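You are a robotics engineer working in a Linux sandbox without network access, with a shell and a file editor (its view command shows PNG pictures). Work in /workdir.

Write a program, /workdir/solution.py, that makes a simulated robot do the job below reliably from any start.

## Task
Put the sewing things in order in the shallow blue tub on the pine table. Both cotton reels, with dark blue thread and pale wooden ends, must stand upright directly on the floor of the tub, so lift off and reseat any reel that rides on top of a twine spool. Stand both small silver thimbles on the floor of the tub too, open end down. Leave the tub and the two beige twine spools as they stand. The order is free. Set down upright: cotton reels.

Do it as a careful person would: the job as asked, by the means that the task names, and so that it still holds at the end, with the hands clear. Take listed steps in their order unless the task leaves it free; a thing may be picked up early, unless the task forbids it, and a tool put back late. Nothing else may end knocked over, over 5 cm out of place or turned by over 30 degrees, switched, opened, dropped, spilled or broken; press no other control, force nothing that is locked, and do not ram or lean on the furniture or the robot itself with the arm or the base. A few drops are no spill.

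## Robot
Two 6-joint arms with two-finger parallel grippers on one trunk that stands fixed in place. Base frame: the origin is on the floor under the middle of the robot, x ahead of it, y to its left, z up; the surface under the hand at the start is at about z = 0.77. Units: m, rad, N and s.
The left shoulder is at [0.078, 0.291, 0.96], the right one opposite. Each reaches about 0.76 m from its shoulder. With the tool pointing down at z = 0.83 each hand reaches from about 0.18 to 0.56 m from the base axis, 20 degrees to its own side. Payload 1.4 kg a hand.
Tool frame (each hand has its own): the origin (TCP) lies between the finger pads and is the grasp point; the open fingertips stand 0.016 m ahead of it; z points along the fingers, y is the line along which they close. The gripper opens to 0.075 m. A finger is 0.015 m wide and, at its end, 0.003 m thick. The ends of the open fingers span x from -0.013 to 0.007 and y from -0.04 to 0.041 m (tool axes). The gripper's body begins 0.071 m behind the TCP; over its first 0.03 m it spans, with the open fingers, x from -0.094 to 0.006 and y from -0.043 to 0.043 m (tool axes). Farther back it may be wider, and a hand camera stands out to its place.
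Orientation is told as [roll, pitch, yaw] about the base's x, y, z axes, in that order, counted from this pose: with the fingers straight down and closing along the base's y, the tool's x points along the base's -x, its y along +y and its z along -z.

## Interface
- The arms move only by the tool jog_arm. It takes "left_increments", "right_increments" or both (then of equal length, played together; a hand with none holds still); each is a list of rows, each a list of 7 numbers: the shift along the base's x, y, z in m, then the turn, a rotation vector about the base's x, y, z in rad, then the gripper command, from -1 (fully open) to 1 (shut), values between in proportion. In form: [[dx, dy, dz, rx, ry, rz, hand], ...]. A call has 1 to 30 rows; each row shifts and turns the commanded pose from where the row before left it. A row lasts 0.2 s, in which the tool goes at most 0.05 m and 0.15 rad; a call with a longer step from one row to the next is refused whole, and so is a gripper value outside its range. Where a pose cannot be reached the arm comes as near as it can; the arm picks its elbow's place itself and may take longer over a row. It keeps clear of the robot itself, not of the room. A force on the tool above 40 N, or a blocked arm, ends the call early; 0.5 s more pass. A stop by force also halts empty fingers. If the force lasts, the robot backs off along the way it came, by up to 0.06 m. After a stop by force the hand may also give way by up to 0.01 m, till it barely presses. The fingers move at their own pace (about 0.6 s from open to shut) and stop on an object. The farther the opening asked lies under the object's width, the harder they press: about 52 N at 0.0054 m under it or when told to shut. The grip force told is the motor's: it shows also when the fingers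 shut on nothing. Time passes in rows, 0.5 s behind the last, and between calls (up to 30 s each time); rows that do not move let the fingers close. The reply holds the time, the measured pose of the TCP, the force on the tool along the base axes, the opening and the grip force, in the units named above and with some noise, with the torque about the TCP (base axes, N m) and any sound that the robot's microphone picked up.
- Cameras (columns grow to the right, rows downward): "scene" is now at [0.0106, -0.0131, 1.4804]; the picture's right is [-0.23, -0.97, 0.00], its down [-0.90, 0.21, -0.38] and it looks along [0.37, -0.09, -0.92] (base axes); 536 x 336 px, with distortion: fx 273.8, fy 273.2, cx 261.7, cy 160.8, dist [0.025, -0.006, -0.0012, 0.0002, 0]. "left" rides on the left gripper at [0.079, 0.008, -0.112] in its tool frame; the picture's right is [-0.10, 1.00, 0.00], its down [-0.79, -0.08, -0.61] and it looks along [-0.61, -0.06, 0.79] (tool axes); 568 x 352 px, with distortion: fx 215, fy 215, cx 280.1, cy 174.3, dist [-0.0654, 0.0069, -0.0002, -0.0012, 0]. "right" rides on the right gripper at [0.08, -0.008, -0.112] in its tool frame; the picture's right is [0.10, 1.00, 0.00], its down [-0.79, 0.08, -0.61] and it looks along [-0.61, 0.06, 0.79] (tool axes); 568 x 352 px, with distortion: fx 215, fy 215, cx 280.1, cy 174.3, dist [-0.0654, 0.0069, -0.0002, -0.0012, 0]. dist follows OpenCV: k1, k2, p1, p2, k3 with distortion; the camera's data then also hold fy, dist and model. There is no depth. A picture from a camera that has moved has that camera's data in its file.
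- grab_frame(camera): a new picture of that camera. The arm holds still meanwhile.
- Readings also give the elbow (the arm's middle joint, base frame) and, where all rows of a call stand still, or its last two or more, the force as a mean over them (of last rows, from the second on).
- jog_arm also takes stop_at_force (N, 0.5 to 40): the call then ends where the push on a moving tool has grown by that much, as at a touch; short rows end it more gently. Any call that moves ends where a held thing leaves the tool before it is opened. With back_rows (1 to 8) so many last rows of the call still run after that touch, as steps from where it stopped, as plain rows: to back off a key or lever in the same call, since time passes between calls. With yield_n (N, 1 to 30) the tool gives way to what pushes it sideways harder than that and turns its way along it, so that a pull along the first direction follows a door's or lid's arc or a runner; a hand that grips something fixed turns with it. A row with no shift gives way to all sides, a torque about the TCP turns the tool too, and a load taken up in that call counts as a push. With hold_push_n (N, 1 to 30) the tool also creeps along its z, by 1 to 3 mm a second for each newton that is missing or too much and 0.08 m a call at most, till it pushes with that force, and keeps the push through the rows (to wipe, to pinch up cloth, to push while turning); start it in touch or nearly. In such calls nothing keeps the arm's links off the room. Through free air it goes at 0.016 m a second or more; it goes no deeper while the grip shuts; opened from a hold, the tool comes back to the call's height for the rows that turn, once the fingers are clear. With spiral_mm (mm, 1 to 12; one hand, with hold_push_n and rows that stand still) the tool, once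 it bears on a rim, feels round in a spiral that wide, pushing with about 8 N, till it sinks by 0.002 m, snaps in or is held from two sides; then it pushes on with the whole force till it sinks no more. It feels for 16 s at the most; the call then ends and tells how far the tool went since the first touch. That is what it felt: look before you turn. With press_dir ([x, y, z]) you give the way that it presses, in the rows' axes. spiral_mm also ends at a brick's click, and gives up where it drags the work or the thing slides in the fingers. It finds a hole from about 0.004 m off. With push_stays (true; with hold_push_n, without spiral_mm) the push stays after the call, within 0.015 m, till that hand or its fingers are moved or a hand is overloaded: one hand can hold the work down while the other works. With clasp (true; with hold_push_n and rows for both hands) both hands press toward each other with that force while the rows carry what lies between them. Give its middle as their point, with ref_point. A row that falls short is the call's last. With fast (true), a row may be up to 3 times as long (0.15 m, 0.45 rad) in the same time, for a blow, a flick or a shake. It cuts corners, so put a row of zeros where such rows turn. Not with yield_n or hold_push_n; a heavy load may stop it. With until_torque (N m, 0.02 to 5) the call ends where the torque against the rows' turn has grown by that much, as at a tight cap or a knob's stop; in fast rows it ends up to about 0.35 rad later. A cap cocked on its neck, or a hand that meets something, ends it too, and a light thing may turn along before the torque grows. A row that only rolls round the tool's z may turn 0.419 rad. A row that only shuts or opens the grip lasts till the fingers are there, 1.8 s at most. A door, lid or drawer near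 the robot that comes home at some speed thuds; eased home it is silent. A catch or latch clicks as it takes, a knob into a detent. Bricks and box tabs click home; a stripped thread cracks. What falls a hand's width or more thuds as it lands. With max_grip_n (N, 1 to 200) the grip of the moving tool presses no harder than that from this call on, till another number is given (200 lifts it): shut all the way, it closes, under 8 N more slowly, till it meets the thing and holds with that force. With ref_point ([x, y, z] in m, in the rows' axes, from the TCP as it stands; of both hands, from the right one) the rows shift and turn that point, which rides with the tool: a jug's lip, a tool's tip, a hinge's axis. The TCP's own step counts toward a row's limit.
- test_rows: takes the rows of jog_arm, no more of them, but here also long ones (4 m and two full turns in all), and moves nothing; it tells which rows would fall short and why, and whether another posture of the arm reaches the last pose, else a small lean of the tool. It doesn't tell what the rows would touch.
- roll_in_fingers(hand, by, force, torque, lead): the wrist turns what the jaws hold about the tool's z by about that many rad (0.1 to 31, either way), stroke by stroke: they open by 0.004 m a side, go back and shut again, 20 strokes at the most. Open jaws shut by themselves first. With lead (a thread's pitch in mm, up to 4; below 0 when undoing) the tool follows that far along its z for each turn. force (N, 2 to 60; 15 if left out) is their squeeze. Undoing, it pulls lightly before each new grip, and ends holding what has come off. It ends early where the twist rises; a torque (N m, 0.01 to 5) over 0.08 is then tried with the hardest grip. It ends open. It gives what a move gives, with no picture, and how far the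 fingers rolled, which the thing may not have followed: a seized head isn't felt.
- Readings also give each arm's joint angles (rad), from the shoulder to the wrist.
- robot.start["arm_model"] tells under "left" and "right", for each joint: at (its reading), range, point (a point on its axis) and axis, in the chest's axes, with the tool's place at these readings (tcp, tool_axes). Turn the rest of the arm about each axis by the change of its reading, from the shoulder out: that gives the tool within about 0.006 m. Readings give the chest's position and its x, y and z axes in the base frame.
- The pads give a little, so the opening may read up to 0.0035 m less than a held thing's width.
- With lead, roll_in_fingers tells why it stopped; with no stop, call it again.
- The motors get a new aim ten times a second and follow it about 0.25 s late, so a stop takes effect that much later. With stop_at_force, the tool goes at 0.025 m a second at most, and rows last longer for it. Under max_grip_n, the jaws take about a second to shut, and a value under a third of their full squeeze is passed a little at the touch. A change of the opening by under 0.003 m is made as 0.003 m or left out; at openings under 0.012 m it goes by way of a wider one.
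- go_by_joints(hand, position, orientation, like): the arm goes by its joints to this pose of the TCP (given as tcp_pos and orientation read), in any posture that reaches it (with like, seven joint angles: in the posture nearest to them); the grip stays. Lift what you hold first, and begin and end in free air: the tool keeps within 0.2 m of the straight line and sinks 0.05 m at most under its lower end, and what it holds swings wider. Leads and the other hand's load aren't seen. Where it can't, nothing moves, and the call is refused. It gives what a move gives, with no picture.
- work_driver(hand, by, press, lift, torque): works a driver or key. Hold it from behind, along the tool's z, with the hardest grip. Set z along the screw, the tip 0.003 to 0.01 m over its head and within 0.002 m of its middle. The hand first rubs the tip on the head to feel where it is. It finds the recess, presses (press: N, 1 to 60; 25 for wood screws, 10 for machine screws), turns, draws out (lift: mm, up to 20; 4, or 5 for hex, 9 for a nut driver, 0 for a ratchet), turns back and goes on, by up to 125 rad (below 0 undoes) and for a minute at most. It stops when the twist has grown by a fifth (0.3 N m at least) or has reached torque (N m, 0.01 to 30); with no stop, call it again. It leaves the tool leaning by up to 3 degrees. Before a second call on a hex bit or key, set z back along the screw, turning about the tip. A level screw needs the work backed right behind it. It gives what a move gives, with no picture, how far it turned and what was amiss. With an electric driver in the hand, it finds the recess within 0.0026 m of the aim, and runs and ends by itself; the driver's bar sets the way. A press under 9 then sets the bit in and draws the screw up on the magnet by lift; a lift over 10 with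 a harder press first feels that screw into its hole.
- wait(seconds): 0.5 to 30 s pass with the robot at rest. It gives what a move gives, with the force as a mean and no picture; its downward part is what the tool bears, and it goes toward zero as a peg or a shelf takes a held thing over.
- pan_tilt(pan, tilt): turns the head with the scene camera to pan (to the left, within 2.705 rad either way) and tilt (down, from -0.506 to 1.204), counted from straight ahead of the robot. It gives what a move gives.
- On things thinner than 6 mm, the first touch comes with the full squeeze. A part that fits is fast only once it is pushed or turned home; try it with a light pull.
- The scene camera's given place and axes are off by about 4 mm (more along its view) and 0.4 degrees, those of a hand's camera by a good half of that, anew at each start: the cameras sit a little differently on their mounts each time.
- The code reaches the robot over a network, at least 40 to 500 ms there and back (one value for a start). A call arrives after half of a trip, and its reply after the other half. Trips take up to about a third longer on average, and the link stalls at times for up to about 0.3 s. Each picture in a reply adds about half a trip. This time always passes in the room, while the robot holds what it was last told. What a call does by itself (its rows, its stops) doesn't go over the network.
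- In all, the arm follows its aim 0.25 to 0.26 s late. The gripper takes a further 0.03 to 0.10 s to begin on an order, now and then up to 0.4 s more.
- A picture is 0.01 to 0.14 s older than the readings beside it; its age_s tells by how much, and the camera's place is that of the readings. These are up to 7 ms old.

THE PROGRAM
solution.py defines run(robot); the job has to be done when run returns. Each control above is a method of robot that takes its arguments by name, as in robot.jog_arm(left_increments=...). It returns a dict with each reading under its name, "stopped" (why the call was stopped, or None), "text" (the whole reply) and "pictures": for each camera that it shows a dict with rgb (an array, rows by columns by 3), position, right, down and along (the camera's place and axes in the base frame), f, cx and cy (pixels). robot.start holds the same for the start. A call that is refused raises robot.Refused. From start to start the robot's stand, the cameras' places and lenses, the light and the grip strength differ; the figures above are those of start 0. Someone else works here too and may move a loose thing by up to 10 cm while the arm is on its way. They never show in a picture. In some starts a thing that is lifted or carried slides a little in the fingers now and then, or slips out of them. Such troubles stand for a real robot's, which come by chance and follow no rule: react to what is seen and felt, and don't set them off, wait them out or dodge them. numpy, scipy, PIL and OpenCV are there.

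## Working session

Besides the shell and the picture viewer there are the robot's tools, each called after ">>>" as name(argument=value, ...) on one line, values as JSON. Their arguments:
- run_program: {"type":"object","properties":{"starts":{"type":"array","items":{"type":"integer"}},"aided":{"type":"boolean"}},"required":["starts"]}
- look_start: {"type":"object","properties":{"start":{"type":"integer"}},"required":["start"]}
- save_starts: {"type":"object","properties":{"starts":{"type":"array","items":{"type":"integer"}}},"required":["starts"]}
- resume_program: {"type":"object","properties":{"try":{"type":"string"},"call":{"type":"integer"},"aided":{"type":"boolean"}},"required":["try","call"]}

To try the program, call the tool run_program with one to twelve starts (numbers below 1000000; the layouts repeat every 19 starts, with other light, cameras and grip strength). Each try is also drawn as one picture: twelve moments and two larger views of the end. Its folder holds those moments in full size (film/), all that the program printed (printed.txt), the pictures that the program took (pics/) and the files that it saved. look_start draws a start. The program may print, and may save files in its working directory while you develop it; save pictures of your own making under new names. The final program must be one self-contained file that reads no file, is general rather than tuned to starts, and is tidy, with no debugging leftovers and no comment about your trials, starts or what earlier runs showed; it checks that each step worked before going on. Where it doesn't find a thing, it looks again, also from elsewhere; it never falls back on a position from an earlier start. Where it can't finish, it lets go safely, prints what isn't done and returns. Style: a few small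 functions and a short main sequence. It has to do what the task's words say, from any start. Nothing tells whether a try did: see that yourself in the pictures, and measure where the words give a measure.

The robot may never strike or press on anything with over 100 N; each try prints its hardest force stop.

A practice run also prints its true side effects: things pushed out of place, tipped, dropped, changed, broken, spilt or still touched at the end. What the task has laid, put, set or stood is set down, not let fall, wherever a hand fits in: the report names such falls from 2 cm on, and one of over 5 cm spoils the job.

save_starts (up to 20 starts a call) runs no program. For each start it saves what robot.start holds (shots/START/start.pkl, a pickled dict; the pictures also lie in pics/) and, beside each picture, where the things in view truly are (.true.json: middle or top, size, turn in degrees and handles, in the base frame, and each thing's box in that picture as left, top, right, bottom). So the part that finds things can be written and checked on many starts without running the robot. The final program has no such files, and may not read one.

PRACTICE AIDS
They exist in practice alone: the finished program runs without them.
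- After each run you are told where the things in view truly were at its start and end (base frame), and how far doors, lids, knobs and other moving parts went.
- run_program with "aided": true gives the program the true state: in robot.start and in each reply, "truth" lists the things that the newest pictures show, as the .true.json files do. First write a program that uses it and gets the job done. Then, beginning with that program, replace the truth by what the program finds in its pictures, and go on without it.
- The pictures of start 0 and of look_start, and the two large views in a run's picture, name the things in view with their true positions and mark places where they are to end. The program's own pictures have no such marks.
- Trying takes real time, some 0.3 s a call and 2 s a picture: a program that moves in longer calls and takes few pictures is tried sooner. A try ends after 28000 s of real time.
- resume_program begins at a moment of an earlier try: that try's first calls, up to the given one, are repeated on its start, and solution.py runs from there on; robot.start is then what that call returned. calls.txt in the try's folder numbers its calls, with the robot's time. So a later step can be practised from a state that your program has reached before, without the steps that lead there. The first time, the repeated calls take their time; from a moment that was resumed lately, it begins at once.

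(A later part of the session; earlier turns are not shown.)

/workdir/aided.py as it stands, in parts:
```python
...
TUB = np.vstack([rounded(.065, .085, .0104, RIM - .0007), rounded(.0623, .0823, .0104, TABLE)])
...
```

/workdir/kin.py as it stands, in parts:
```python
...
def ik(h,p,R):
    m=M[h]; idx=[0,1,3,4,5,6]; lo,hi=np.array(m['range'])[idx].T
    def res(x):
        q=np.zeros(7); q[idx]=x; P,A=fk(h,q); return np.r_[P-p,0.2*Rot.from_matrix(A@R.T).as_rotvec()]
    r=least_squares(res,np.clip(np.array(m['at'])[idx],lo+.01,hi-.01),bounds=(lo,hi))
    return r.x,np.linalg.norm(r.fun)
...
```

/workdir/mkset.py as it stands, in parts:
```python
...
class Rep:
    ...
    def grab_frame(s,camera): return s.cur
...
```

Create /workdir/prog.py:
```python
"""Stand both cotton reels and both thimbles upright on the floor of the blue tub.

Every round looks afresh, moves one thing and so also checks the round before. The head camera
finds the tub and rough spots on the table. The hand cameras find the exact poses, and the tub's
outline in their pictures tells where the hand truly is.
"""
from collections import namedtuple

import cv2
import numpy as np
from scipy.ndimage import maximum_filter
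from scipy.optimize import least_squares
from scipy.spatial.transform import Rotation

TABLE, FLOOR, RIM, SPOOL_TOP = .770, .774, .800, .810   # heights, m
CARRY, TRAVEL = .821, .880      # heights of a carried thing's foot and of an empty hand
ROUNDS, OPEN, SQUEEZE = 14, .0755, 15
UP = np.array([0., 0., 1.])
DOWN = np.diag([-1., 1., -1.])  # the tool's axes with the fingers straight down

# Points in the tool frame; a finger's sections are (z, x of the slanted edge, thickness).
PINCH, LENS = np.array([-.001, 0, .0115]), np.array([.08, 0, -.112])
FINGER = np.array([[.015, -.005, .003], [-.013, -.027, .0066], [-.05, -.056, .023], [-.071, -.072, .026]])


class Setback(Exception):
    """A step did not work; the next round looks again."""


# ---------------------------------------------------------------- geometry

def unit(v):
    return v / (np.linalg.norm(v, axis=-1, keepdims=True) + 1e-12)


def turn(vector):
    return Rotation.from_rotvec(vector).as_matrix()


def grid(*ranges):
    return np.stack(np.meshgrid(*ranges, indexing="ij"), -1).reshape(-1, len(ranges))


def ramp(x, zero, one):
    return np.clip((x - zero) / (one - zero), 0, 1)


def beyond(a, b):
    """Signed distance from a box, given the distances past its faces in two directions."""
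    return np.hypot(np.maximum(a, 0), np.maximum(b, 0)) + np.minimum(np.maximum(a, b), 0)


def attitude(heading, lean):
    """Tool axes: closing level, facing along heading, fingertips leaning ahead."""
    return Rotation.from_euler("yz", np.stack(np.broadcast_arrays(-lean, heading), -1)).as_matrix() @ DOWN


class Tub:
    def __init__(self, pose):
        self.mid, self.rot = np.r_[pose[:2], 0], turn(UP * pose[2])

    def place(self, local):
        return self.mid + local @ self.rot.T

    def outside(self, points):
        """Level distance from the wall, negative within the tub."""
        local = abs((points - self.mid) @ self.rot)
        return beyond(local[..., 0] - .0635, local[..., 1] - .0835)

    def ground(self, points):
        return np.where(self.outside(points) < 0, FLOOR, TABLE)

    def corners(self):
        angle = (np.arange(4)[:, None] + np.linspace(0, 1, 6)).ravel() * np.pi / 2
        quadrant = np.repeat([[1, 1, 1], [-1, 1, 1], [-1, -1, 1], [1, -1, 1]], 6, 0)
        rounding = .0104 * np.c_[np.cos(angle), np.sin(angle), 0 * angle]
        return self.place(np.vstack([quadrant * c + rounding for c in ([.0546, .0746, RIM - .0007], [.0519, .0719, TABLE])]))


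# ---------------------------------------------------------------- the things
# Their points are (sideways, toward the camera, along the axis); edges also carry a normal.

def arc(height, radius, half, outward):
    c, s = np.cos(np.radians(np.linspace(20, 160, 6))), np.sin(np.radians(np.linspace(20, 160, 6)))
    return np.c_[radius * c, half * radius * s, np.full(6, height), c, half * s, outward * s]


def flank(side, low, high):
    height, radius = np.linspace(low, high, 6).T
    return np.c_[side * radius, 0 * radius, height, np.tile([side, 0, 0], (6, 1))]


def ring(heights, radius, degrees):
    return np.array([[radius * np.cos(a), radius * np.sin(a), h] for h in heights for a in np.radians(degrees)])


Kind = namedtuple("Kind", "name radius half taper edges body top")
Thing = namedtuple("Thing", "kind centre axis score")
FRONT, ROUND = (55, 90, 125), np.arange(0, 360, 60)
REEL = Kind("cotton reel", .0145, .016, 0,
            np.vstack([arc(.016, .0142, -1, 1), arc(.014, .0142, 1, -1), arc(-.014, .0112, 1, -1)]
                      + [flank(s, (-.012, .0112), (.001, .0112)) for s in (1, -1)]),
            ring((-.010, -.005), .0112, FRONT), ring([.016], .008, ROUND))
THIMBLE = Kind("thimble", .0085, .011, .12,
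               np.vstack([arc(.009, .0068, -1, 1), arc(-.011, .009, 1, -1)]
                         + [flank(s, (-.010, .0089), (.008, .0069)) for s in (1, -1)]),
               ring((-.007, -.002), .0083, FRONT), np.vstack([ring([.010], .004, ROUND), [0, 0, .011]]))
SPOOL = Kind("twine spool", .015, .018, 0,
             np.vstack([arc(.018, .014, -1, 1), arc(-.018, .014, 1, -1)]
                       + [flank(s, (-.014, .0145), (.014, .0145)) for s in (1, -1)]),
             ring((-.008, .002), .0145, FRONT), ring([.018], .008, ROUND))


def rest_height(kind, axis):
    """Height of a thing's centre over what it rests on."""
    upright = abs(axis[..., 2])
    return kind.half * upright + kind.radius * np.sqrt(np.maximum(1 - upright ** 2, 0)) - kind.half * kind.taper * (upright < .2)


def in_place(thing, tub):
    return thing.axis[2] > .9 and tub.outside(thing.centre) < 0 and thing.centre[2] - thing.kind.half < FLOOR + .005


# ---------------------------------------------------------------- seeing

class View:
    def __init__(self, picture):
        self.rgb = cv2.GaussianBlur(picture["rgb"].astype(np.float32), (0, 0), .7)
        self.lens = np.array([[picture["f"], 0, picture["cx"]], [0, picture.get("fy", picture["f"]), picture["cy"]], [0, 0, 1]])
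        self.dist = np.array(picture.get("dist", np.zeros(5)), float)
        self.axes = Rotation.from_matrix(np.array([picture["right"], picture["down"], picture["along"]]).T).as_matrix()
        self.eye = np.array(picture["position"], float)

    def pixels(self, points):
        p = ((points - self.eye) @ self.axes).astype(np.float32)
        x, y = (np.clip(p[..., i] / np.maximum(p[..., 2], .01), -2, 2) for i in (0, 1))
        k1, k2, p1, p2, k3 = self.dist.astype(np.float32)
        q = x * x + y * y
        bulge = 1 + q * (k1 + q * (k2 + q * k3)) + 2 * (p1 * y + p2 * x)
        flat = np.stack([x * bulge + p2 * q, y * bulge + p1 * q], -1)
        return flat * np.float32(self.lens.diagonal()[:2]) + np.float32(self.lens[:2, 2])

    def flat(self, pixels):
        return cv2.undistortPoints(np.reshape(pixels, (-1, 1, 2)).astype(float), self.lens, self.dist)[:, 0]

    def on_table(self, pixels):
        rays = np.c_[self.flat(pixels), np.ones(len(pixels))] @ self.axes.T
        return self.eye + rays * (TABLE - self.eye[2]) / np.minimum(rays[:, 2:], -1e-3)

    def sample(self, pixels):
        """Colours at a 2-D array of pixels; NaN where the picture shows nothing."""
        return cv2.remap(self.rgb, np.float32(pixels), None, cv2.INTER_LINEAR, borderValue=(np.nan,) * 3)

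    def colours(self, points):
        return self.sample(self.pixels(points))

    def hide(self, points):
        cv2.fillConvexPoly(self.rgb, cv2.convexHull(self.pixels(points).round().astype(np.int32)), (np.nan,) * 3)


def warmth(c):
    return (c[..., 0] - c[..., 2]) / (c[..., 0] + c[..., 2] + 10)


def purple(c):
    return (c[..., 0] + c[..., 2] - 2 * c[..., 1]) / (c.sum(-1) * 2 / 3 + 10)


def contrast(a, b):
    step = np.nan_to_num(np.linalg.norm(a - b, axis=-1) / (np.linalg.norm(a + b, axis=-1) / 2 + 20))
    return step / (step + .3)


def climb(score, x, steps):
    """Search ever finer grids round x; score rates many rows at once."""
    for step in steps:
        tries = x + grid(*[np.arange(-3, 4)] * len(x)) * step
        scores = score(tries)
        x = tries[scores.argmax()]
    return x, scores.max()


def tub_edge(view, near, within):
    """Undistorted picture points at which the blue tub borders on the wood."""
    blue = (warmth(view.rgb) < -.04) & (view.rgb[..., 1] > 1.1 * view.rgb[..., 0])
    _, labels, stats, middles = cv2.connectedComponentsWithStats(cv2.morphologyEx(np.uint8(blue), cv2.MORPH_OPEN, np.ones((3, 3))))
    area = stats[:, 4] * (np.linalg.norm((view.on_table(middles) - near)[:, :2], axis=1) < within)
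    area[0] = 0
    if area.max() < 150:
        return np.zeros((0, 2))
    hull = cv2.convexHull(np.argwhere((area > .08 * area.max())[labels])[:, ::-1].astype(np.int32))[:, 0]
    edge = np.array([np.r_[a + unit(d) * s, unit(d)[::-1] * [1, -1]]
                     for a, d in zip(hull, np.roll(hull, -1, 0) - hull) for s in np.arange(0, np.linalg.norm(d), 2.)])
    across = np.arange(-6, 14.01, .5)
    colours = view.sample(edge[:, None, :2] + edge[:, None, 2:] * across[:, None])
    rise = np.nan_to_num(np.gradient(colours[..., 0] - colours[..., 2], axis=1)).clip(0)
    i, k = np.arange(len(edge)), 6 + rise[:, 6:-10].argmax(1)
    weight = rise ** 2 * (abs(across - across[k][:, None]) <= 2) + 1e-9
    good = (warmth(colours[i, k + 6]) > .2) & (warmth(colours[i, k + 10]) > .2) & (warmth(colours[i, k - 6]) < 0)
    points = edge[:, :2] + edge[:, 2:] * ((weight * across).sum(1) / weight.sum(1))[:, None]
    return view.flat(points)[good]


def fit_outline(view, edge, corners, start, sigma):
    """Fit x, kept near start, so that corners(x) in camera axes outline the edge; None if they don't."""
    def misses(x):
        seen = corners(x)
        flat = seen[:, :2] / np.maximum(seen[:, 2:], .01)
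        hull = flat[cv2.convexHull(np.float32(flat), returnPoints=False)[:, 0]]
        normals = unit((np.roll(hull, -1, 0) - hull)[:, ::-1] * [1, -1])
        return (edge @ normals.T - (hull * normals).sum(1)).max(1) * view.lens[0, 0]

    if len(edge) < 30:
        return None
    x = start
    for scale in (8, 3, 1, .5):
        weight = 1 / np.hypot(1, misses(x) / scale) / max(scale, 1)
        x = least_squares(lambda y: np.r_[weight * misses(y), (y - start) / sigma], x, x_scale=sigma).x
    return x if np.mean(abs(misses(x)) < 1.5) > .6 else None


def locate_tub(view):
    edge = tub_edge(view, np.array([.47, 0, 0]), .3)
    if len(edge) >= 30:
        rays = np.c_[edge, np.ones(len(edge))] @ view.axes.T
        middle, sides, angle = cv2.minAreaRect(np.float32(view.eye + rays * (RIM - view.eye[2]) / rays[:, 2:])[:, :2].copy())
        start = np.r_[middle, np.radians(angle + 90 * (sides[0] > sides[1]))]
        pose = fit_outline(view, edge, lambda x: (Tub(x).corners() - view.eye) @ view.axes, start, np.array([.05, .05, .3]))
        if pose is not None:
            return Tub(pose)
    return None


def table_spots(view, tub):
    """Small patches on the table that are less warm than the wood round them, clearest first."""
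    xs, ys = np.arange(.17, .76, .002), np.arange(-.38, .38, .002)
    points = grid(xs, ys, [TABLE + .015]).reshape(len(xs), len(ys), 3)
    warm = np.nan_to_num(warmth(view.colours(points)))
    wood = np.where(tub.outside(points) < .03, np.median(warm), warm)
    wood = cv2.medianBlur(np.uint8(wood.clip(0) * 255), 31) / 255
    depth = cv2.GaussianBlur((wood - warm) * (tub.outside(points) > .016), (0, 0), 1.5)
    peaks = (depth == maximum_filter(depth, 13)) & (depth > .07) & (wood > .3)
    peaks &= (abs(points[..., 0] - .46) < .25) & (abs(points[..., 1]) < .33)
    return list(points[peaks][np.argsort(-depth[peaks])][:6])


def probe(view, kind, centres, axes, blur):
    sight = view.eye - centres
    axes = np.broadcast_to(axes, sight.shape)
    side = unit(np.cross(axes, sight))
    near, facing = np.cross(side, axes), np.sign((axes * sight).sum(-1, keepdims=True))
    frame = np.stack([side, near * facing, axes] if kind.taper else [side, near, axes * facing], 1)
    reach = max(blur, 1.2 * np.linalg.norm(sight[0]) / view.lens[0, 0])
    point, normal = (centres[:, None] + kind.edges[:, :3] @ frame), kind.edges[:, 3:] @ frame * reach
    along = np.cross(normal, unit(sight)[:, None])
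    return [view.colours(p) for p in (point - normal, point + normal, point - along, point + along,
                                      centres[:, None] + kind.body @ frame, centres[:, None] + kind.top @ frame)]


def match(view, kind, centres, axes, blur=0):
    """How well the picture shows the outline and the colours of a thing in each of these poses."""
    inner, outer, before, after, body, top = probe(view, kind, centres, axes, blur)
    outline = (contrast(inner, outer) - contrast(before, after)).clip(0).mean(-1)
    around = np.median(np.nan_to_num(outer), 1)
    if kind is REEL:
        tests = [ramp(warmth(top).min(-1), 0, .15), ramp(warmth(top).mean(-1) - warmth(body).max(-1), .05, .2),
                 ramp(purple(body.mean(1)), -.06, -.01)]
    elif kind is SPOOL:
        tests = [ramp(warmth(top).min(-1), 0, .15), ramp(warmth(body).min(-1), -.05, .05),
                 ramp(warmth(body).mean(-1) - warmth(around), .05, .2)]
    else:
        white = top.min(-1).mean(-1)
        tests = [ramp(white / (around.min(-1) + 5), 1.1, 1.5), ramp(white / (body.min(-1).mean(-1) + 5), 1.1, 1.5),
                 ramp(abs(warmth(top.mean(1))), .3, .22), ramp(abs(warmth(body.mean(1)) - warmth(around)), .35, .2)]
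    return np.nan_to_num(outline * np.prod(tests, 0))


def refine(view, thing, steps=(.0007, .0002)):
    """Shift a thing on its support, and turn it if it lies, to where it matches best."""
    lying = abs(thing.axis[2]) < .5

    def poses(x):
        return thing.centre + x[:, :3].dot(np.diag([1, 1, 0])[:x.shape[1]]), turn(np.outer(x[:, -1] * 100 * lying, UP)) @ thing.axis

    x, score = climb(lambda x: match(view, thing.kind, *poses(x)), np.zeros(2 + lying), steps)
    return Thing(thing.kind, *(p[0] for p in poses(x[None])), score)


def rest_poses():
    """Every way in which a thing can rest: its kind, its axis and how far it is raised."""
    yield from [(SPOOL, UP, 0), (REEL, UP, 0), (REEL, UP, SPOOL_TOP - FLOOR), (THIMBLE, UP, 0), (THIMBLE, -UP, 0)]
    for kind, count in ((REEL, 9), (THIMBLE, 18)):
        for angle in np.radians(20 * np.arange(count)):
            yield kind, unit(np.array([np.cos(angle), np.sin(angle), -kind.taper])), 0


def find(view, tub, middle, reach):
    """The things that the view shows within reach of a point."""
    offsets = np.arange(-reach, reach, .0025)
    places = middle * [1, 1, 0] + grid(offsets, offsets, [0])
    outside, found = tub.outside(places), []
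    for kind, axis, raised in rest_poses():
        centres = places + np.outer(tub.ground(places) + raised + rest_height(kind, axis), UP)
        at_rim = view.eye + (centres - view.eye) * (view.eye[2] - RIM) / (view.eye[2] - centres[:, 2:])
        possible = (abs(outside) > kind.radius - .001) & ((outside < 0) | (tub.outside(at_rim) > 0) & (kind is not SPOOL) & (not raised))
        if not possible.any():
            continue
        scores = np.zeros(len(places))
        scores[possible] = match(view, kind, centres[possible], axis, .002)
        peaks = (scores == maximum_filter(scores.reshape(len(offsets), -1), 7).ravel()) & (scores > .1)
        found += [refine(view, Thing(kind, c, axis, 0)) for c in centres[peaks]]
    return distinct([t for t in found if t.score > .18], lambda t: unit(t.centre - view.eye) * np.linalg.norm(middle - view.eye))


def distinct(things, place=lambda thing: thing.centre):
    """Of things that claim the same place, keep the best match."""
    kept = []
    for thing in sorted(things, key=lambda t: -t.score):
        if all(np.linalg.norm(place(thing) - place(k)) > .6 * (thing.kind.radius + k.kind.radius) for k in kept):
            kept.append(thing)
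    return kept


def mount_error(view, pos, rot, gap):
    """How far the camera sits from its given place (tool axes), told by the open fingertips."""
    edges = np.vstack([np.linspace([.007, .0028, .013, 0, 1, 0], [.007, .006, -.013, 0, 1, 0], 6),
                       np.linspace([-.005, 0, .015, 0, -1, 0], [-.025, 0, -.011, 0, -1, 0], 4),
                       [[.007, .001, .015, 0, 0, 1.5]] * 2, [.003, 0, .015, 0, -1, 0]]) + [0, gap / 2 + .0006, 0, 0, 0, 0]
    points, normals = np.hsplit(np.vstack([edges, edges * [1, -1, 1, 1, -1, 1]]), 2)
    shift = np.zeros(3)
    for step, reach in ((.002, .0015), (.0007, .0008), (.0002, .0007)):
        shift, _ = climb(lambda x: contrast(*[view.colours(pos + (points + s * normals - x[:, None]) @ rot.T)
                                              for s in (-reach, reach)]).mean(-1), shift, [step])
    return shift


# ---------------------------------------------------------------- moving

def finger_sections(gap, side, sections=FINGER):
    return np.array([[(x, side * (gap / 2 + y), z) for x in np.linspace(far, .007, 3) for y in (0, thick)] for z, far, thick in sections])


class Arm:
    """One arm. pos and rot are its true pose: the reading plus the error that its camera last saw."""

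    def __init__(self, robot, side):
        self.robot, self.side, self.sign = robot, side, 1 if side == "left" else -1
        self.shoulder = np.array([.06, .3 * self.sign, .96])
        self.headings = -self.sign * np.radians(np.arange(-55, 116, 10))
        self.error, self.mounts = np.zeros(6), []
        self.opening, self.parked, self.other = OPEN, False, None
        self.read(robot.start)
        self.aim = self.reading

    def read(self, reply):
        self.reading = np.array(reply[self.side + "_tcp_pos"]), Rotation.from_euler("xyz", reply[self.side + "_orientation"]).as_matrix() @ DOWN
        self.gap = reply[self.side + "_finger_gap"]

    @property
    def pos(self):
        return self.reading[0] + self.error[:3]

    @property
    def rot(self):
        return turn(self.error[3:]) @ self.reading[1]

    def as_read(self, pos, rot):
        return pos - self.error[:3], turn(-self.error[3:]) @ rot

    def bearing(self, point):
        return np.arctan2(point[..., 1] - self.shoulder[1], point[..., 0] - self.shoulder[0])

    def joints(self, pos, rot):
        """Rise of the upper arm, bend of the elbow, pitch and roll of the wrist."""
        pos, rot = self.as_read(pos, rot)
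        x, y, z = np.moveaxis(rot, -1, 0)
        wrist = pos - .166 * z - .044 * x - self.shoulder
        out = unit(wrist * [1, 1, 0])
        pitch = np.arctan2(-z[..., 2], (z * out).sum(-1))
        ahead, above = (wrist * out).sum(-1) - .02 - .074 * np.cos(pitch), wrist[..., 2] + .074 * np.sin(pitch)
        rise, bend = np.arctan2(above, ahead), 2 * np.arccos(np.minimum(np.hypot(ahead, above) / .516, 1))
        across = np.cross(UP, out)
        return rise + bend / 2, bend, pitch + rise - bend / 2 - .24, np.arctan2((x * across).sum(-1), (y * across).sum(-1))

    def reaches(self, pos, rot, spare=0):
        """Whether the poses lie well within the joints' ranges; a nearly straight arm lurches."""
        _, bend, pitch, roll = self.joints(pos, rot)
        return (bend > .65 + spare) & (bend < 2.6) & (pitch < 1.42 - spare / 3) & (abs(roll) < 1.9)

    def jog(self, path, rest=1, **options):
        grip, rows = 1 - 2 * self.opening / OPEN, []
        for pos, rot in path:
            rows.append(np.r_[pos - self.aim[0], Rotation.from_matrix(rot @ self.aim[1].T).as_rotvec(), grip].tolist())
            self.aim = pos, rot
        rows += [[0] * 6 + [grip]] * rest
        for i in range(0, len(rows), 30):
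            reply = self.robot.jog_arm(**{self.side + "_increments": rows[i:i + 30]}, **options)
            self.read(reply)
            if reply["stopped"] or "out of reach" in reply["text"]:
                self.aim = self.reading
                raise Setback(f"the {self.side} arm stopped short")

    def glide(self, goal, lead, lag, step):
        """Ease from the measured pose to the goal, with the command ahead by lead and lag."""
        pos, rot = self.reading
        shift, twist = goal[0] - pos, Rotation.from_matrix(goal[1] @ rot.T).as_rotvec()
        count = int(max(1, np.linalg.norm(shift) / step, np.linalg.norm(twist) / .085) + 1)
        shares = (1 - np.cos(np.linspace(0, np.pi, count + 1)[1:])) / 2
        self.parked = False
        self.jog([(pos + s * shift + lead, lag @ turn(s * twist) @ rot) for s in shares])

    def go(self, pos, rot, step=.028):
        """Move with an allowance for the shoulder's friction, which opposes its way of turning."""
        rising = self.joints(pos, rot)[0] > self.joints(self.pos, self.rot)[0]
        self.glide(self.as_read(pos, rot), UP * (.008 if rising else -.004), np.eye(3), step)

    def steer(self, pos, rot, step=.005):
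        """Go on in the same direction, keeping the lead that the command has now."""
        self.glide(self.as_read(pos, rot), self.aim[0] - self.reading[0], self.aim[1] @ self.reading[1].T, step)

    def set_opening(self, opening):
        self.opening = opening
        self.jog([], rest=3, max_grip_n=SQUEEZE)

    def rise(self):
        if self.pos[2] < TRAVEL - .012:
            self.go(np.r_[self.pos[:2], TRAVEL], self.rot, step=.012)

    def travel(self, pos, rot, opening=OPEN):
        self.other.park()
        self.rise()
        self.opening = opening
        self.go(pos, rot)

    def park(self):
        if not self.parked:
            self.rise()
            self.opening = OPEN
            self.go(np.array([.28, .36 * self.sign, .98]), DOWN)
            self.parked = True

    def look(self, tub):
        """Take a picture and correct the hand's pose by the tub in it; view.fits tells if that worked."""
        view = View(self.robot.grab_frame(camera=self.side)["pictures"][self.side])
        pos, rot = self.reading
        first = not self.mounts
        if self.gap > .07:
            self.mounts.append(mount_error(view, pos, rot, self.gap))
        view.eye = view.eye + rot @ np.median(self.mounts, 0)
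        for side in (1, -1):
            sections = pos + finger_sections(self.gap, side) @ rot.T
            for pair in zip(sections, sections[1:]):
                view.hide(np.vstack(pair))
        eye, axes = view.eye, view.axes

        def camera(error):
            return pos + error[:3] + turn(error[3:]) @ (eye - pos), turn(error[3:]) @ axes

        view.eye, view.axes = camera(self.error)
        corners, sigma = tub.corners(), np.repeat([.008, .08] if first else [.003, .01], 3)
        error = fit_outline(view, tub_edge(view, tub.mid, .2), lambda e: (corners - camera(e)[0]) @ camera(e)[1], self.error, sigma)
        view.fits = error is not None and (abs(error - self.error) < 6 * sigma).all()
        if view.fits:
            self.error = error
            view.eye, view.axes = camera(error)
        return view

    def look_at(self, point, tub, distance):
        """Hold the camera so that it shows the point ahead of the fingers, as steeply as the arm can."""
        ahead = LENS + distance * np.array([-.33, 0, .94])
        for lean, swing in grid(np.radians(np.arange(15, 41, 5)), np.radians([0, 40, -40, 80, -80])):
            rot = attitude(np.clip(self.bearing(point) + swing, self.headings.min(), self.headings.max()), lean)
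            pos = np.r_[point[:2], TABLE + .015] - rot @ ahead
            pos[2] = max(pos[2], TRAVEL)
            if self.reaches(pos, rot, 0 if self.mounts else .3) and clearance(pos + HOUSING @ rot.T, tub, []) > 0:
                self.travel(pos, rot)
                return self.look(tub)
        return None


# ---------------------------------------------------------------- planning

HOUSING = np.vstack([grid(np.linspace(-.094, .006, 5), np.linspace(-.043, .043, 5), [-.069]),
                     LENS + grid(*[np.linspace(-.024, .024, 3)] * 3)])
LEANS = np.radians(np.arange(-35, 46, 5))
Grip = namedtuple("Grip", "merit arm thing rot")
Goal = namedtuple("Goal", "merit spot rot")


def hand_points(gap):
    sections = np.vstack([np.linspace(FINGER[0], FINGER[1], 4), np.linspace(FINGER[1], FINGER[2], 3)[1:]])
    return np.vstack([finger_sections(gap, side, sections).reshape(-1, 3) for side in (1, -1)] + [HOUSING])


def clearance(points, tub, things):
    """Least distance of each set of points from the tub's wall, the things, the table and the trunk."""
    gaps = [beyond(abs(tub.outside(points)) - .0015, points[..., 2] - RIM), points[..., 2] - TABLE + .008, points[..., 0] - .16]
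    for thing in things:
        offset = points - thing.centre
        along = offset @ thing.axis
        across = np.sqrt(np.maximum((offset ** 2).sum(-1) - along ** 2, 0))
        gaps.append(beyond(abs(along) - thing.kind.half, across - thing.kind.radius))
    return np.min(gaps, 0).min(-1)


def usable(arm, pos, rot):
    return arm.reaches(pos, rot) & arm.reaches(pos * [1, 1, 0] + UP * TRAVEL, rot)


def grip_point(thing, rot):
    """The TCP for pinching a thing with the fingertips just above what it rests on."""
    base = thing.centre[2] - rest_height(thing.kind, thing.axis)
    tips = -(rot @ np.array([[.007, -.005], [0, 0], [.015, .015]]))[..., 2, :].min(-1)
    return (thing.centre - rot @ PINCH) * [1, 1, 0] + np.multiply.outer(base + thing.kind.radius * .55 + tips, UP)


def held(thing, pos, rot):
    """The thing in the frame of the tool that has centred it between its fingers."""
    return thing._replace(centre=(thing.centre - pos) @ rot * [1, 0, 1], axis=unit(thing.axis @ rot * [1, 0, 1]))


def release_point(load, spot, rot):
    return spot + np.multiply.outer(rest_height(load.kind, rot @ load.axis), UP) - rot @ load.centre


def best_goal(arm, load, tub, others, into_tub=True):
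    """Where and how to set a held thing down: upright in the tub, else upright or lying on the table."""
    slots = grid(np.linspace(-.042, .042, 7), np.linspace(-.0625, .0625, 11), [FLOOR])
    untidy = np.linalg.norm(slots[:, None] - grid([-.028, .028], [-.05, 0, .05], [FLOOR]), axis=-1).min(1)
    table = grid(np.arange(.28, .45, .04), np.arange(-.28, .29, .04), [TABLE])
    table = table[tub.outside(table) > (.05 if into_tub else .12)]
    spots = np.vstack([tub.place(slots), table])
    worth = np.r_[.03 - .15 * untidy - (not into_tub), -.03 * abs(np.linalg.norm((table - arm.shoulder)[:, :2], axis=1) - .3)]
    worth += .02 * arm.sign * (spots - tub.mid)[:, 1] * (spots[:, 2] == FLOOR)
    rise = (attitude(0, LEANS) @ load.axis)[:, 2]
    tilt = np.arccos(np.clip(rise if load.kind.taper else abs(rise), -1, 1))
    poise = np.where(tilt < .45, .05 - .03 * tilt, np.where(abs(tilt - np.pi / 2) < .45, -.03 * abs(tilt - np.pi / 2), -1))
    shape = ring([-load.kind.half, load.kind.half], load.kind.radius, np.arange(0, 360, 45)) @ np.array([np.cross([0, 1, 0], load.axis), [0, 1, 0], load.axis])
    points = np.vstack([hand_points(2 * load.kind.radius + .012), load.centre + shape])
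    best = Goal(-.5, None, None)
    for k in np.argsort(-poise):
        bonus = poise[k] + worth - (tilt[k] > .45) * (spots[:, 2] == FLOOR)
        i, j = grid(np.flatnonzero(bonus > best.merit), np.arange(len(arm.headings))).T
        rot = attitude(arm.headings, LEANS[k])[j]
        pos = release_point(load, spots[i], rot)
        ok = usable(arm, pos, rot)
        if ok.any():
            i, j, pos, rot = i[ok], j[ok], pos[ok], rot[ok]
            room = clearance(pos[:, None] + points @ rot.transpose(0, 2, 1), tub, others)
            merit = bonus[i] + np.minimum(room - .012, 0) - (room < .002) - .002 * abs(arm.headings[j] - .6 * arm.bearing(pos))
            if merit.max() > best.merit:
                best = Goal(merit.max(), spots[i[merit.argmax()]], rot[merit.argmax()])
    return best


def best_grip(arms, thing, tub, others, whim):
    """The arm and attitude with most room for the fingers, both here and where the thing is to go."""
    grips, points = [], hand_points(2 * thing.kind.radius + .016)
    sight = np.linspace(PINCH, LENS, 9)[1:4]
    standing = thing.axis[2] > .9
    for arm in arms:
        headings = arm.headings
        if abs(thing.axis[2]) < .5:
            headings = np.arctan2(thing.axis[1], thing.axis[0]) + np.pi * np.array([-1, 0, 1])
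            headings = headings[abs(headings - arm.headings.mean()) < np.pi / 2]
        for lean in LEANS[LEANS >= 0] if standing else LEANS:
            rot = attitude(headings, lean)
            pos = grip_point(thing, rot)
            room, view = (clearance(pos[:, None] + p @ rot.transpose(0, 2, 1), tub, others) for p in (points, sight))
            merit = np.minimum(room - .012, 0) + .3 * np.minimum(view, 0) - .006 * abs(lean - .26) + whim(len(headings))
            merit -= .002 * abs(headings - .6 * arm.bearing(pos)) + ((room < -.006) | ~usable(arm, pos, rot))
            if merit.max() > -.5:
                k = merit.argmax()
                goal = best_goal(arm, held(thing, pos[k], rot[k]), tub, others)
                if goal.spot is not None:
                    grips.append(Grip(merit[k] + goal.merit, arm, thing, rot[k]))
    return max(grips, key=lambda grip: grip.merit, default=None)


# ---------------------------------------------------------------- the steps

def overview(robot, arms):
    """The tub and the spots on the table, from the head camera."""
    for arm in arms:
        arm.park()
    for pan, tilt in ((0, 1.05), (.25, .95), (-.25, 1.15)):
        robot.pan_tilt(pan=pan, tilt=tilt)
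        view = View(robot.grab_frame(camera="scene")["pictures"]["scene"])
        tub = locate_tub(view)
        if tub:
            return tub, table_spots(view, tub)
    raise Setback("the tub is not in sight")


def survey(robot, arms):
    """Yield the tub, the things seen so far and the spots not yet visited, after each further look."""
    tub, spots = overview(robot, arms)
    things = []
    for arm in sorted(arms, key=lambda a: a.sign * spots[0][1] if spots else 0):
        if not arm.mounts:
            arm.look_at(tub.mid, tub, .29)
        view = arm.look_at(tub.mid, tub, .27)
        if not (view and view.fits):
            raise Setback(f"the {arm.side} camera does not show the tub where it should be")
        things = distinct(things + find(view, tub, tub.mid + UP * FLOOR, .12))
    sweep = list(grid([.32, .45, .58], [-.24, -.12, .12, .24, 0], [TABLE]))
    while True:
        spots = [s for s in spots if all(np.linalg.norm((s - t.centre)[:2]) > .025 for t in things)]
        yield tub, things, spots
        if not spots + sweep:
            return
        spot = (spots or sweep).pop(0)
        arm = min(arms, key=lambda a: np.linalg.norm(spot - a.shoulder))
        view = arm.look_at(spot, tub, .23)
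        if view:
            things = distinct(things + find(view, tub, spot, .08))


def obstacles(things, spots, but):
    """What the hand must avoid; a raised reel stands on a spool."""
    hidden = [t.centre * [1, 1, 0] + UP * (FLOOR + SPOOL.half) for t in things if t.centre[2] > SPOOL_TOP]
    return [t for t in things if t is not but] + [Thing(SPOOL, c, UP, 0) for c in hidden + spots]


def pick_up(grip, tub):
    """Home in on the thing, pinch and lift it; return it in the tool's frame."""
    arm, thing, rot = grip.arm, grip.thing, grip.rot
    point = grip_point(thing, rot)
    arm.travel(np.r_[point[:2], max(TRAVEL, point[2] + .05)], rot, 2 * thing.kind.radius + .02)
    arm.go(point + UP * .04, rot, step=.01)
    for heights in ([.024], [.011, 0], []):
        seen = refine(arm.look(tub), thing, (.002, .0007, .0002))
        if seen.score > .5 * thing.score:
            thing, point = seen._replace(score=thing.score), grip_point(seen, rot)
        elif heights:
            raise Setback(f"the {thing.kind.name} is no longer where it was")
        for height in heights:
            arm.steer(point + UP * height, rot)
    if np.linalg.norm(arm.pos - point) > .007:
        raise Setback(f"the fingers did not get round the {thing.kind.name}")
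    arm.set_opening(0)
    if not 1.3 < arm.gap / thing.kind.radius < 2.4:
        arm.set_opening(2 * thing.kind.radius + .02)
        raise Setback(f"the fingers missed the {thing.kind.name}")
    return held(thing, arm.pos, arm.rot)


def check_hold(arm, load, view):
    """The load as it now sits in the fingers."""
    if arm.gap < load.kind.radius:
        raise Setback(f"the {load.kind.name} slipped out")

    def poses(x):
        return load.centre + np.outer(x[:, 0], UP @ arm.rot), turn(np.outer(x[:, 1] * 40, [0, 1, 0])) @ load.axis

    def score(x):
        centres, axes = poses(x)
        return match(view, load.kind, arm.pos + centres @ arm.rot.T, axes @ arm.rot.T) - 300 * (x ** 2).sum(1)

    x, best = climb(score, np.zeros(2), (.003, .001, .0003))
    centres, axes = poses(x[None])
    return load._replace(centre=centres[0], axis=axes[0]) if best > .1 else load


def carry(arm, load, spot, rot):
    """Lift the load just clear of the rim and the spools and bring it over the spot."""
    lowest = arm.pos[2] + (arm.rot @ load.centre)[2] - rest_height(load.kind, arm.rot @ load.axis)
    height = max(CARRY, lowest + .014 * (lowest < SPOOL_TOP + .004)) + .008 * (abs(arm.rot[2] - rot[2]).max() > .3)
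    arm.go(arm.pos + UP * (height - lowest), arm.rot, step=.01)
    short = height - (arm.pos[2] + (arm.rot @ load.centre)[2] - rest_height(load.kind, arm.rot @ load.axis))
    if short > .003:
        arm.steer(arm.pos + UP * short, arm.rot)
    if arm.gap < load.kind.radius:
        raise Setback(f"the {load.kind.name} slipped out")
    arm.go(release_point(load, np.r_[spot[:2], height], rot), rot, step=.016)


def set_down(arm, load, tub, others):
    """Carry the load to the best place, lower it till it stands, and let go."""
    for into_tub in (True, True, False):
        goal = best_goal(arm, load, tub, others, into_tub)
        if goal.spot is None:
            continue
        carry(arm, load, goal.spot, goal.rot)
        arm.go(release_point(load, goal.spot + UP * .036, goal.rot), goal.rot, step=.006)
        view = arm.look(tub)
        load = check_hold(arm, load, view)
        if goal.spot[2] == FLOOR and not view.fits:
            continue
        for height in (.022, .009, .0005):
            point = release_point(load, goal.spot + UP * height, goal.rot)
            arm.steer(point, goal.rot)
            if height > .02:
                load = check_hold(arm, load, arm.look(tub))
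        if np.linalg.norm(arm.pos - point) < .007:
            break
    arm.set_opening(2 * load.kind.radius + .011)


def left_to_do(tub, things):
    missing = [(kind, 2 - sum(t.kind is kind and in_place(t, tub) for t in things)) for kind in (REEL, THIMBLE)]
    return [f"{count} {kind.name}(s) not seen upright on the tub's floor" for kind, count in missing if count > 0]


def one_round(robot, arms, whim):
    """Move one misplaced thing and return None; if none can be moved, return what is left to do."""
    for tub, things, spots in survey(robot, arms):
        misplaced = [t for t in things if t.kind is not SPOOL and not in_place(t, tub)]
        for thing in sorted(misplaced, key=lambda t: (-round(t.centre[2], 2), tub.outside(t.centre))):
            others = obstacles(things, spots, thing)
            grip = best_grip(arms, thing, tub, others, whim)
            if grip:
                set_down(grip.arm, pick_up(grip, tub), tub, others)
                return None
        if not spots and not left_to_do(tub, things):
            break
    return left_to_do(tub, things)


def run(robot):
    arms = left, right = Arm(robot, "left"), Arm(robot, "right")
    left.other, right.other = right, left
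    chance, setbacks, undone = np.random.default_rng(0), 0, None
    for _ in range(ROUNDS):
        try:
            undone = one_round(robot, arms, lambda count: chance.normal(0, .0004 * setbacks, count))
        except Setback as setback:
            print("Trying again:", setback)
            setbacks += 1
        if undone is not None:
            break
    for arm in arms:
        arm.park()
    print("Done." if undone == [] else f"Not done: {undone}")
```

```text
New file created successfully at /workdir/prog.py
```

```bash
cd /workdir && cat > t17.py <<'E'
import pickle,numpy as np,cv2,time
from prog import *
import kin
np.set_printoptions(suppress=True,precision=3,linewidth=200)
S=pickle.load(open('set1.pkl','rb'))
for d in S:
    if d['cam']=='scene':
        v=View(d['pic']); tub=locate_tub(v)
        if not tub: print('NO TUB',d['run'],d['i']); continue
        sp=table_spots(v,tub); T=[np.array(t['centre']) for t in d['truth'] if t['name'] in('thimble','cotton reel') and t['foot_top_z'][0]<.772]
        off=tub.mid-d['mid']
        e=[min([np.linalg.norm((s-off-t)[:2]) for t in T]+[1]) for s in sp]
        if d['i']<10 or len(sp)!=len(T) or max(e+[0])>.02: print(d['run'],d['i'],off*1000,np.degrees(np.arcsin(tub.rot[1,0])).round(1),len(T),np.array(e),[s[:2] for s,x in zip(sp,e) if x>.02])
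class R: start=pickle.load(open('shots/0/start.pkl','rb'))
a=Arm(R,'right')
rng=np.random.default_rng(0)
for k in range(8):
    p=np.array([rng.uniform(.3,.5),rng.uniform(-.2,.05),.82]); rot=attitude(rng.uniform(-.5,1.5),rng.uniform(-.3,.7)); q,e=kin.ik('right',p,rot)
    print(np.array(a.joints(p,rot)),'|',np.array([np.pi/2-q[1],q[2]-.24,q[3],q[5]]),round(e,4))
E
time python3 t17.py
```

```text
runs/006_start0 6 [1.604 3.093 0.   ] -0.1 3 [0.012 0.219 0.37  0.252 0.003 0.004] [array([ 0.32, -0.33]), array([ 0.674, -0.33 ]), array([ 0.234, -0.328])]
runs/006_start0 40 [1.58  3.047 0.   ] 0.1 3 [0.012 0.219 0.368 0.252 0.003 0.004] [array([ 0.32, -0.33]), array([ 0.672, -0.33 ]), array([ 0.234, -0.328])]
runs/006_start0 70 [1.55 3.07 0.  ] -0.1 2 [0.538 0.563 0.554 0.003 0.004 0.117] [array([ 0.32, -0.33]), array([ 0.672, -0.33 ]), array([ 0.234, -0.328]), array([0.534, 0.094])]
runs/006_start0 104 [1.558 3.078 0.   ] 0.2 1 [0.56  0.563 0.59  0.004 0.134 0.099] [array([ 0.32, -0.33]), array([ 0.674, -0.33 ]), array([ 0.234, -0.328]), array([0.534, 0.076]), array([0.534, 0.114])]
runs/006_start0 134 [1.574 2.974 0.   ] 0.2 0 [1 1 1 1 1 1] [array([ 0.32, -0.33]), array([ 0.672, -0.33 ]), array([ 0.234, -0.328]), array([0.534, 0.092]), array([0.534, 0.066]), array([0.534, 0.114])]
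runs/007_start1 6 [4.654 4.572 0.   ] 0.0 3 [0.002 0.004 0.001] []
runs/007_start2 6 [-2.65  -3.191  0.   ] 0.1 3 [0.01  0.001 0.003 0.115 0.176 0.157] [array([0.58, 0.04]), array([ 0.58 , -0.024]), array([ 0.58 , -0.004])]
runs/007_start2 40 [-2.501 -3.224  0.   ] 0.0 3 [0.01  0.001 0.001 0.117 0.141 0.174] [array([0.58 , 0.038]), array([0.58 , 0.012]), array([ 0.58 , -0.022])]
runs/007_start2 70 [-2.586 -3.218  0.   ] -0.1 2 [0.003 0.001 0.106 0.138] [array([0.58, 0.05]), array([0.58 , 0.016])]
runs/007_start2 104 [-2.532 -3.169  0.   ] 0.1 1 [0.001 0.136 0.109] [array([0.58 , 0.018]), array([0.58 , 0.046])]
runs/007_start2 134 [-2.546 -3.176  0.   ] 0.0 0 [1 1 1] [array([0.58 , 0.036]), array([0.58 , 0.016]), array([ 0.58 , -0.012])]
runs/007_start3 6 [-6.971 -3.705  0.   ] 0.3 3 [0.01  0.001 0.003 0.174 0.156 0.12 ] [array([ 0.526, -0.022]), array([ 0.526, -0.004]), array([0.526, 0.034])]
runs/007_start3 40 [-6.854 -3.749  0.   ] 0.3 3 [0.01  0.001 0.003 0.118 0.135 0.189] [array([0.526, 0.036]), array([0.526, 0.018]), array([ 0.526, -0.038])]
runs/007_start3 70 [-6.866 -3.719  0.   ] 0.3 2 [0.001 0.003 0.133 0.116 0.189 0.166] [array([0.526, 0.02 ]), array([0.526, 0.038]), array([ 0.526, -0.038]), array([ 0.526, -0.014])]
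runs/007_start3 104 [-6.963 -3.214  0.   ] 0.2 1 [0.001 0.136 0.19 ] [array([0.526, 0.018]), array([ 0.526, -0.038])]
runs/007_start3 134 [-6.975 -3.315  0.   ] 0.2 0 [1 1 1 1] [array([0.526, 0.01 ]), array([0.526, 0.034]), array([ 0.526, -0.024]), array([0.526, 0.056])]
runs/007_start4 6 [7.061 5.272 0.   ] 0.1 3 [0.28  0.253 0.368 0.222 0.234 0.252] [array([ 0.556, -0.33 ]), array([ 0.51, -0.33]), array([ 0.678, -0.326]), array([ 0.324, -0.33 ]), array([ 0.474, -0.328]), array([ 0.24 , -0.326])]
runs/007_start4 40 [7.139 5.343 0.   ] 0.1 3 [0.28  0.253 0.368 0.222 0.234 0.011] [array([ 0.556, -0.33 ]), array([ 0.51, -0.33]), array([ 0.678, -0.326]), array([ 0.324, -0.33 ]), array([ 0.474, -0.328])]
runs/007_start4 70 [7.122 5.324 0.   ] 0.1 2 [0.539 0.535 0.561 0.54  0.534 0.555] [array([ 0.556, -0.33 ]), array([ 0.51, -0.33]), array([ 0.678, -0.326]), array([ 0.324, -0.33 ]), array([ 0.474, -0.328]), array([ 0.238, -0.326])]
runs/007_start4 104 [7.137 5.314 0.   ] 0.1 1 [0.539 0.535 0.564 0.563 0.536 0.591] [array([ 0.558, -0.33 ]), array([ 0.51, -0.33]), array([ 0.682, -0.328]), array([ 0.324, -0.33 ]), array([ 0.476, -0.33 ]), array([ 0.238, -0.326])]
runs/007_start4 134 [7.114 5.317 0.   ] 0.1 0 [1 1 1 1 1 1] [array([ 0.556, -0.33 ]), array([ 0.51, -0.33]), array([ 0.678, -0.326]), array([ 0.324, -0.33 ]), array([ 0.474, -0.328]), array([ 0.24 , -0.326])]
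runs/007_start5 6 [-8.101  1.246  0.   ] 0.2 3 [0.009 0.001 0.002] []
runs/007_start6 6 [5.755 0.01  0.   ] -0.0 3 [0.01  0.004 0.005 0.193 0.152 0.188] [array([ 0.588, -0.038]), array([0.588, 0.004]), array([ 0.588, -0.076])]
runs/007_start6 40 [ 6.039 -0.064  0.   ] 0.2 3 [0.01  0.002 0.005 0.187 0.199 0.116] [array([ 0.588, -0.076]), array([ 0.588, -0.054]), array([0.588, 0.042])]
runs/007_start6 70 [5.968 0.076 0.   ] 0.1 2 [0.002 0.004 0.232 0.118 0.21  0.135] [array([ 0.588, -0.078]), array([0.588, 0.04 ]), array([ 0.588, -0.056]), array([0.588, 0.022])]
runs/007_start6 104 [5.879 0.033 0.   ] 0.0 1 [0.004 0.23  0.135 0.116 0.468 0.449] [array([ 0.588, -0.076]), array([0.588, 0.022]), array([0.588, 0.042]), array([ 0.216, -0.182]), array([ 0.216, -0.154])]
runs/007_start6 134 [6.01  0.057 0.   ] 0.1 0 [1 1 1 1 1] [array([ 0.588, -0.076]), array([ 0.588, -0.054]), array([0.588, 0.024]), array([0.588, 0.054]), array([ 0.216, -0.158])]
NO TUB runs/007_start7 6
runs/007_start7 40 [16.639 21.24   0.   ] 89.8 3 [0.085 0.133 0.031 0.025 0.024] [array([ 0.444, -0.086]), array([ 0.504, -0.086]), array([ 0.364, -0.17 ]), array([0.388, 0.154]), array([0.49 , 0.154])]
runs/007_start7 70 [-21.995  21.147   0.   ] 89.8 2 [0.258 0.26  0.026 0.028 0.163 0.19 ] [array([ 0.444, -0.086]), array([ 0.504, -0.086]), array([0.388, 0.154]), array([0.49 , 0.154]), array([0.53, 0.02]), array([ 0.53 , -0.008])]
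NO TUB runs/007_start7 104
NO TUB runs/007_start7 134
runs/007_start8 6 [-2.341 -2.141  0.   ] 0.2 3 [0.01  0.002 0.002 0.118 0.165] [array([0.53 , 0.088]), array([0.53 , 0.038])]
runs/007_start8 40 [-2.267 -2.145  0.   ] 0.4 3 [0.01  0.002 0.002 0.118 0.163] [array([0.53 , 0.088]), array([0.53, 0.04])]
runs/007_start8 70 [-2.303 -2.211  0.   ] 0.3 2 [0.002 0.002 0.108 0.191 0.163] [array([0.53 , 0.098]), array([0.53 , 0.012]), array([0.53, 0.04])]
runs/007_start8 104 [-2.299 -2.165  0.   ] 0.3 1 [0.002 0.12  0.175] [array([0.53 , 0.086]), array([0.53 , 0.028])]
runs/007_start8 134 [-2.301 -2.191  0.   ] 0.3 0 [1 1] [array([0.53 , 0.088]), array([0.53 , 0.014])]
runs/007_start9 6 [ 3.142 -2.038  0.   ] 0.1 3 [0.009 0.001 0.001] []
runs/007_start10 6 [10.472 -5.88   0.   ] 0.5 3 [0.233 0.288 0.253 0.237 0.012 0.25 ] [array([ 0.21, -0.1 ]), array([0.212, 0.306]), array([ 0.21, -0.3 ]), array([ 0.21 , -0.262]), array([0.21 , 0.074])]
runs/007_start10 40 [10.794 -5.63   0.   ] -0.2 3 [0.233 0.288 0.253 0.237 0.012 0.251] [array([ 0.21, -0.1 ]), array([0.212, 0.306]), array([ 0.21, -0.3 ]), array([ 0.21 , -0.262]), array([0.21 , 0.074])]
runs/007_start10 70 [10.692 -5.878  0.   ] -0.0 2 [0.343 0.288 0.505 0.472 0.251 0.001] [array([ 0.21, -0.1 ]), array([0.212, 0.306]), array([ 0.21, -0.3 ]), array([ 0.21 , -0.262]), array([0.21 , 0.072])]
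runs/007_start10 94 [10.832 -5.926  0.   ] -0.1 2 [0.338 0.276 0.504 0.47  0.241 0.003] [array([ 0.21, -0.1 ]), array([0.212, 0.306]), array([ 0.21, -0.3 ]), array([ 0.21 , -0.262]), array([0.21 , 0.074])]
runs/007_start10 124 [10.801 -5.915  0.   ] 0.2 1 [0.419 0.376 0.56  0.53  0.348 0.003] [array([ 0.21, -0.1 ]), array([0.212, 0.306]), array([ 0.21, -0.3 ]), array([ 0.21 , -0.262]), array([0.21 , 0.074])]
runs/007_start10 154 [10.687 -5.896  0.   ] 0.3 0 [1 1 1 1 1 1] [array([ 0.21, -0.1 ]), array([0.212, 0.306]), array([ 0.21, -0.3 ]), array([ 0.21 , -0.262]), array([0.21 , 0.074]), array([0.21, 0.14])]
runs/007_start11 6 [1.868 6.196 0.   ] 0.1 3 [0.008 0.003 0.003] []
runs/007_start11 70 [1.809 6.046 0.   ] 0.2 2 [0.003 0.003 0.118] [array([0.534, 0.046])]
[0.595 0.85  1.294 0.683] | [0.585 0.852 1.283 0.683] 0.0
[ 0.727  1.022  0.606 -0.028] | [ 0.716  1.025  0.593 -0.028] 0.0
[ 0.134  0.     1.749 -0.298] | [ 0.245  0.163  1.536 -0.319] 0.0413
[ 0.608  0.821  1.22  -0.611] | [ 0.599  0.822  1.21  -0.611] 0.0
[0.597 0.757 1.057 0.397] | [0.589 0.76  1.047 0.397] 0.0
[ 1.511  2.162  0.354 -0.35 ] | [ 1.47   2.164  0.312 -0.351] 0.0
[ 1.086  1.665  0.436 -1.055] | [ 1.062  1.666  0.411 -1.056] 0.0
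[ 0.633  0.826  1.051 -0.252] | [ 0.624  0.828  1.041 -0.252] 0.0
real	0m3.210s
user	0m2.460s
sys	0m0.742s
```

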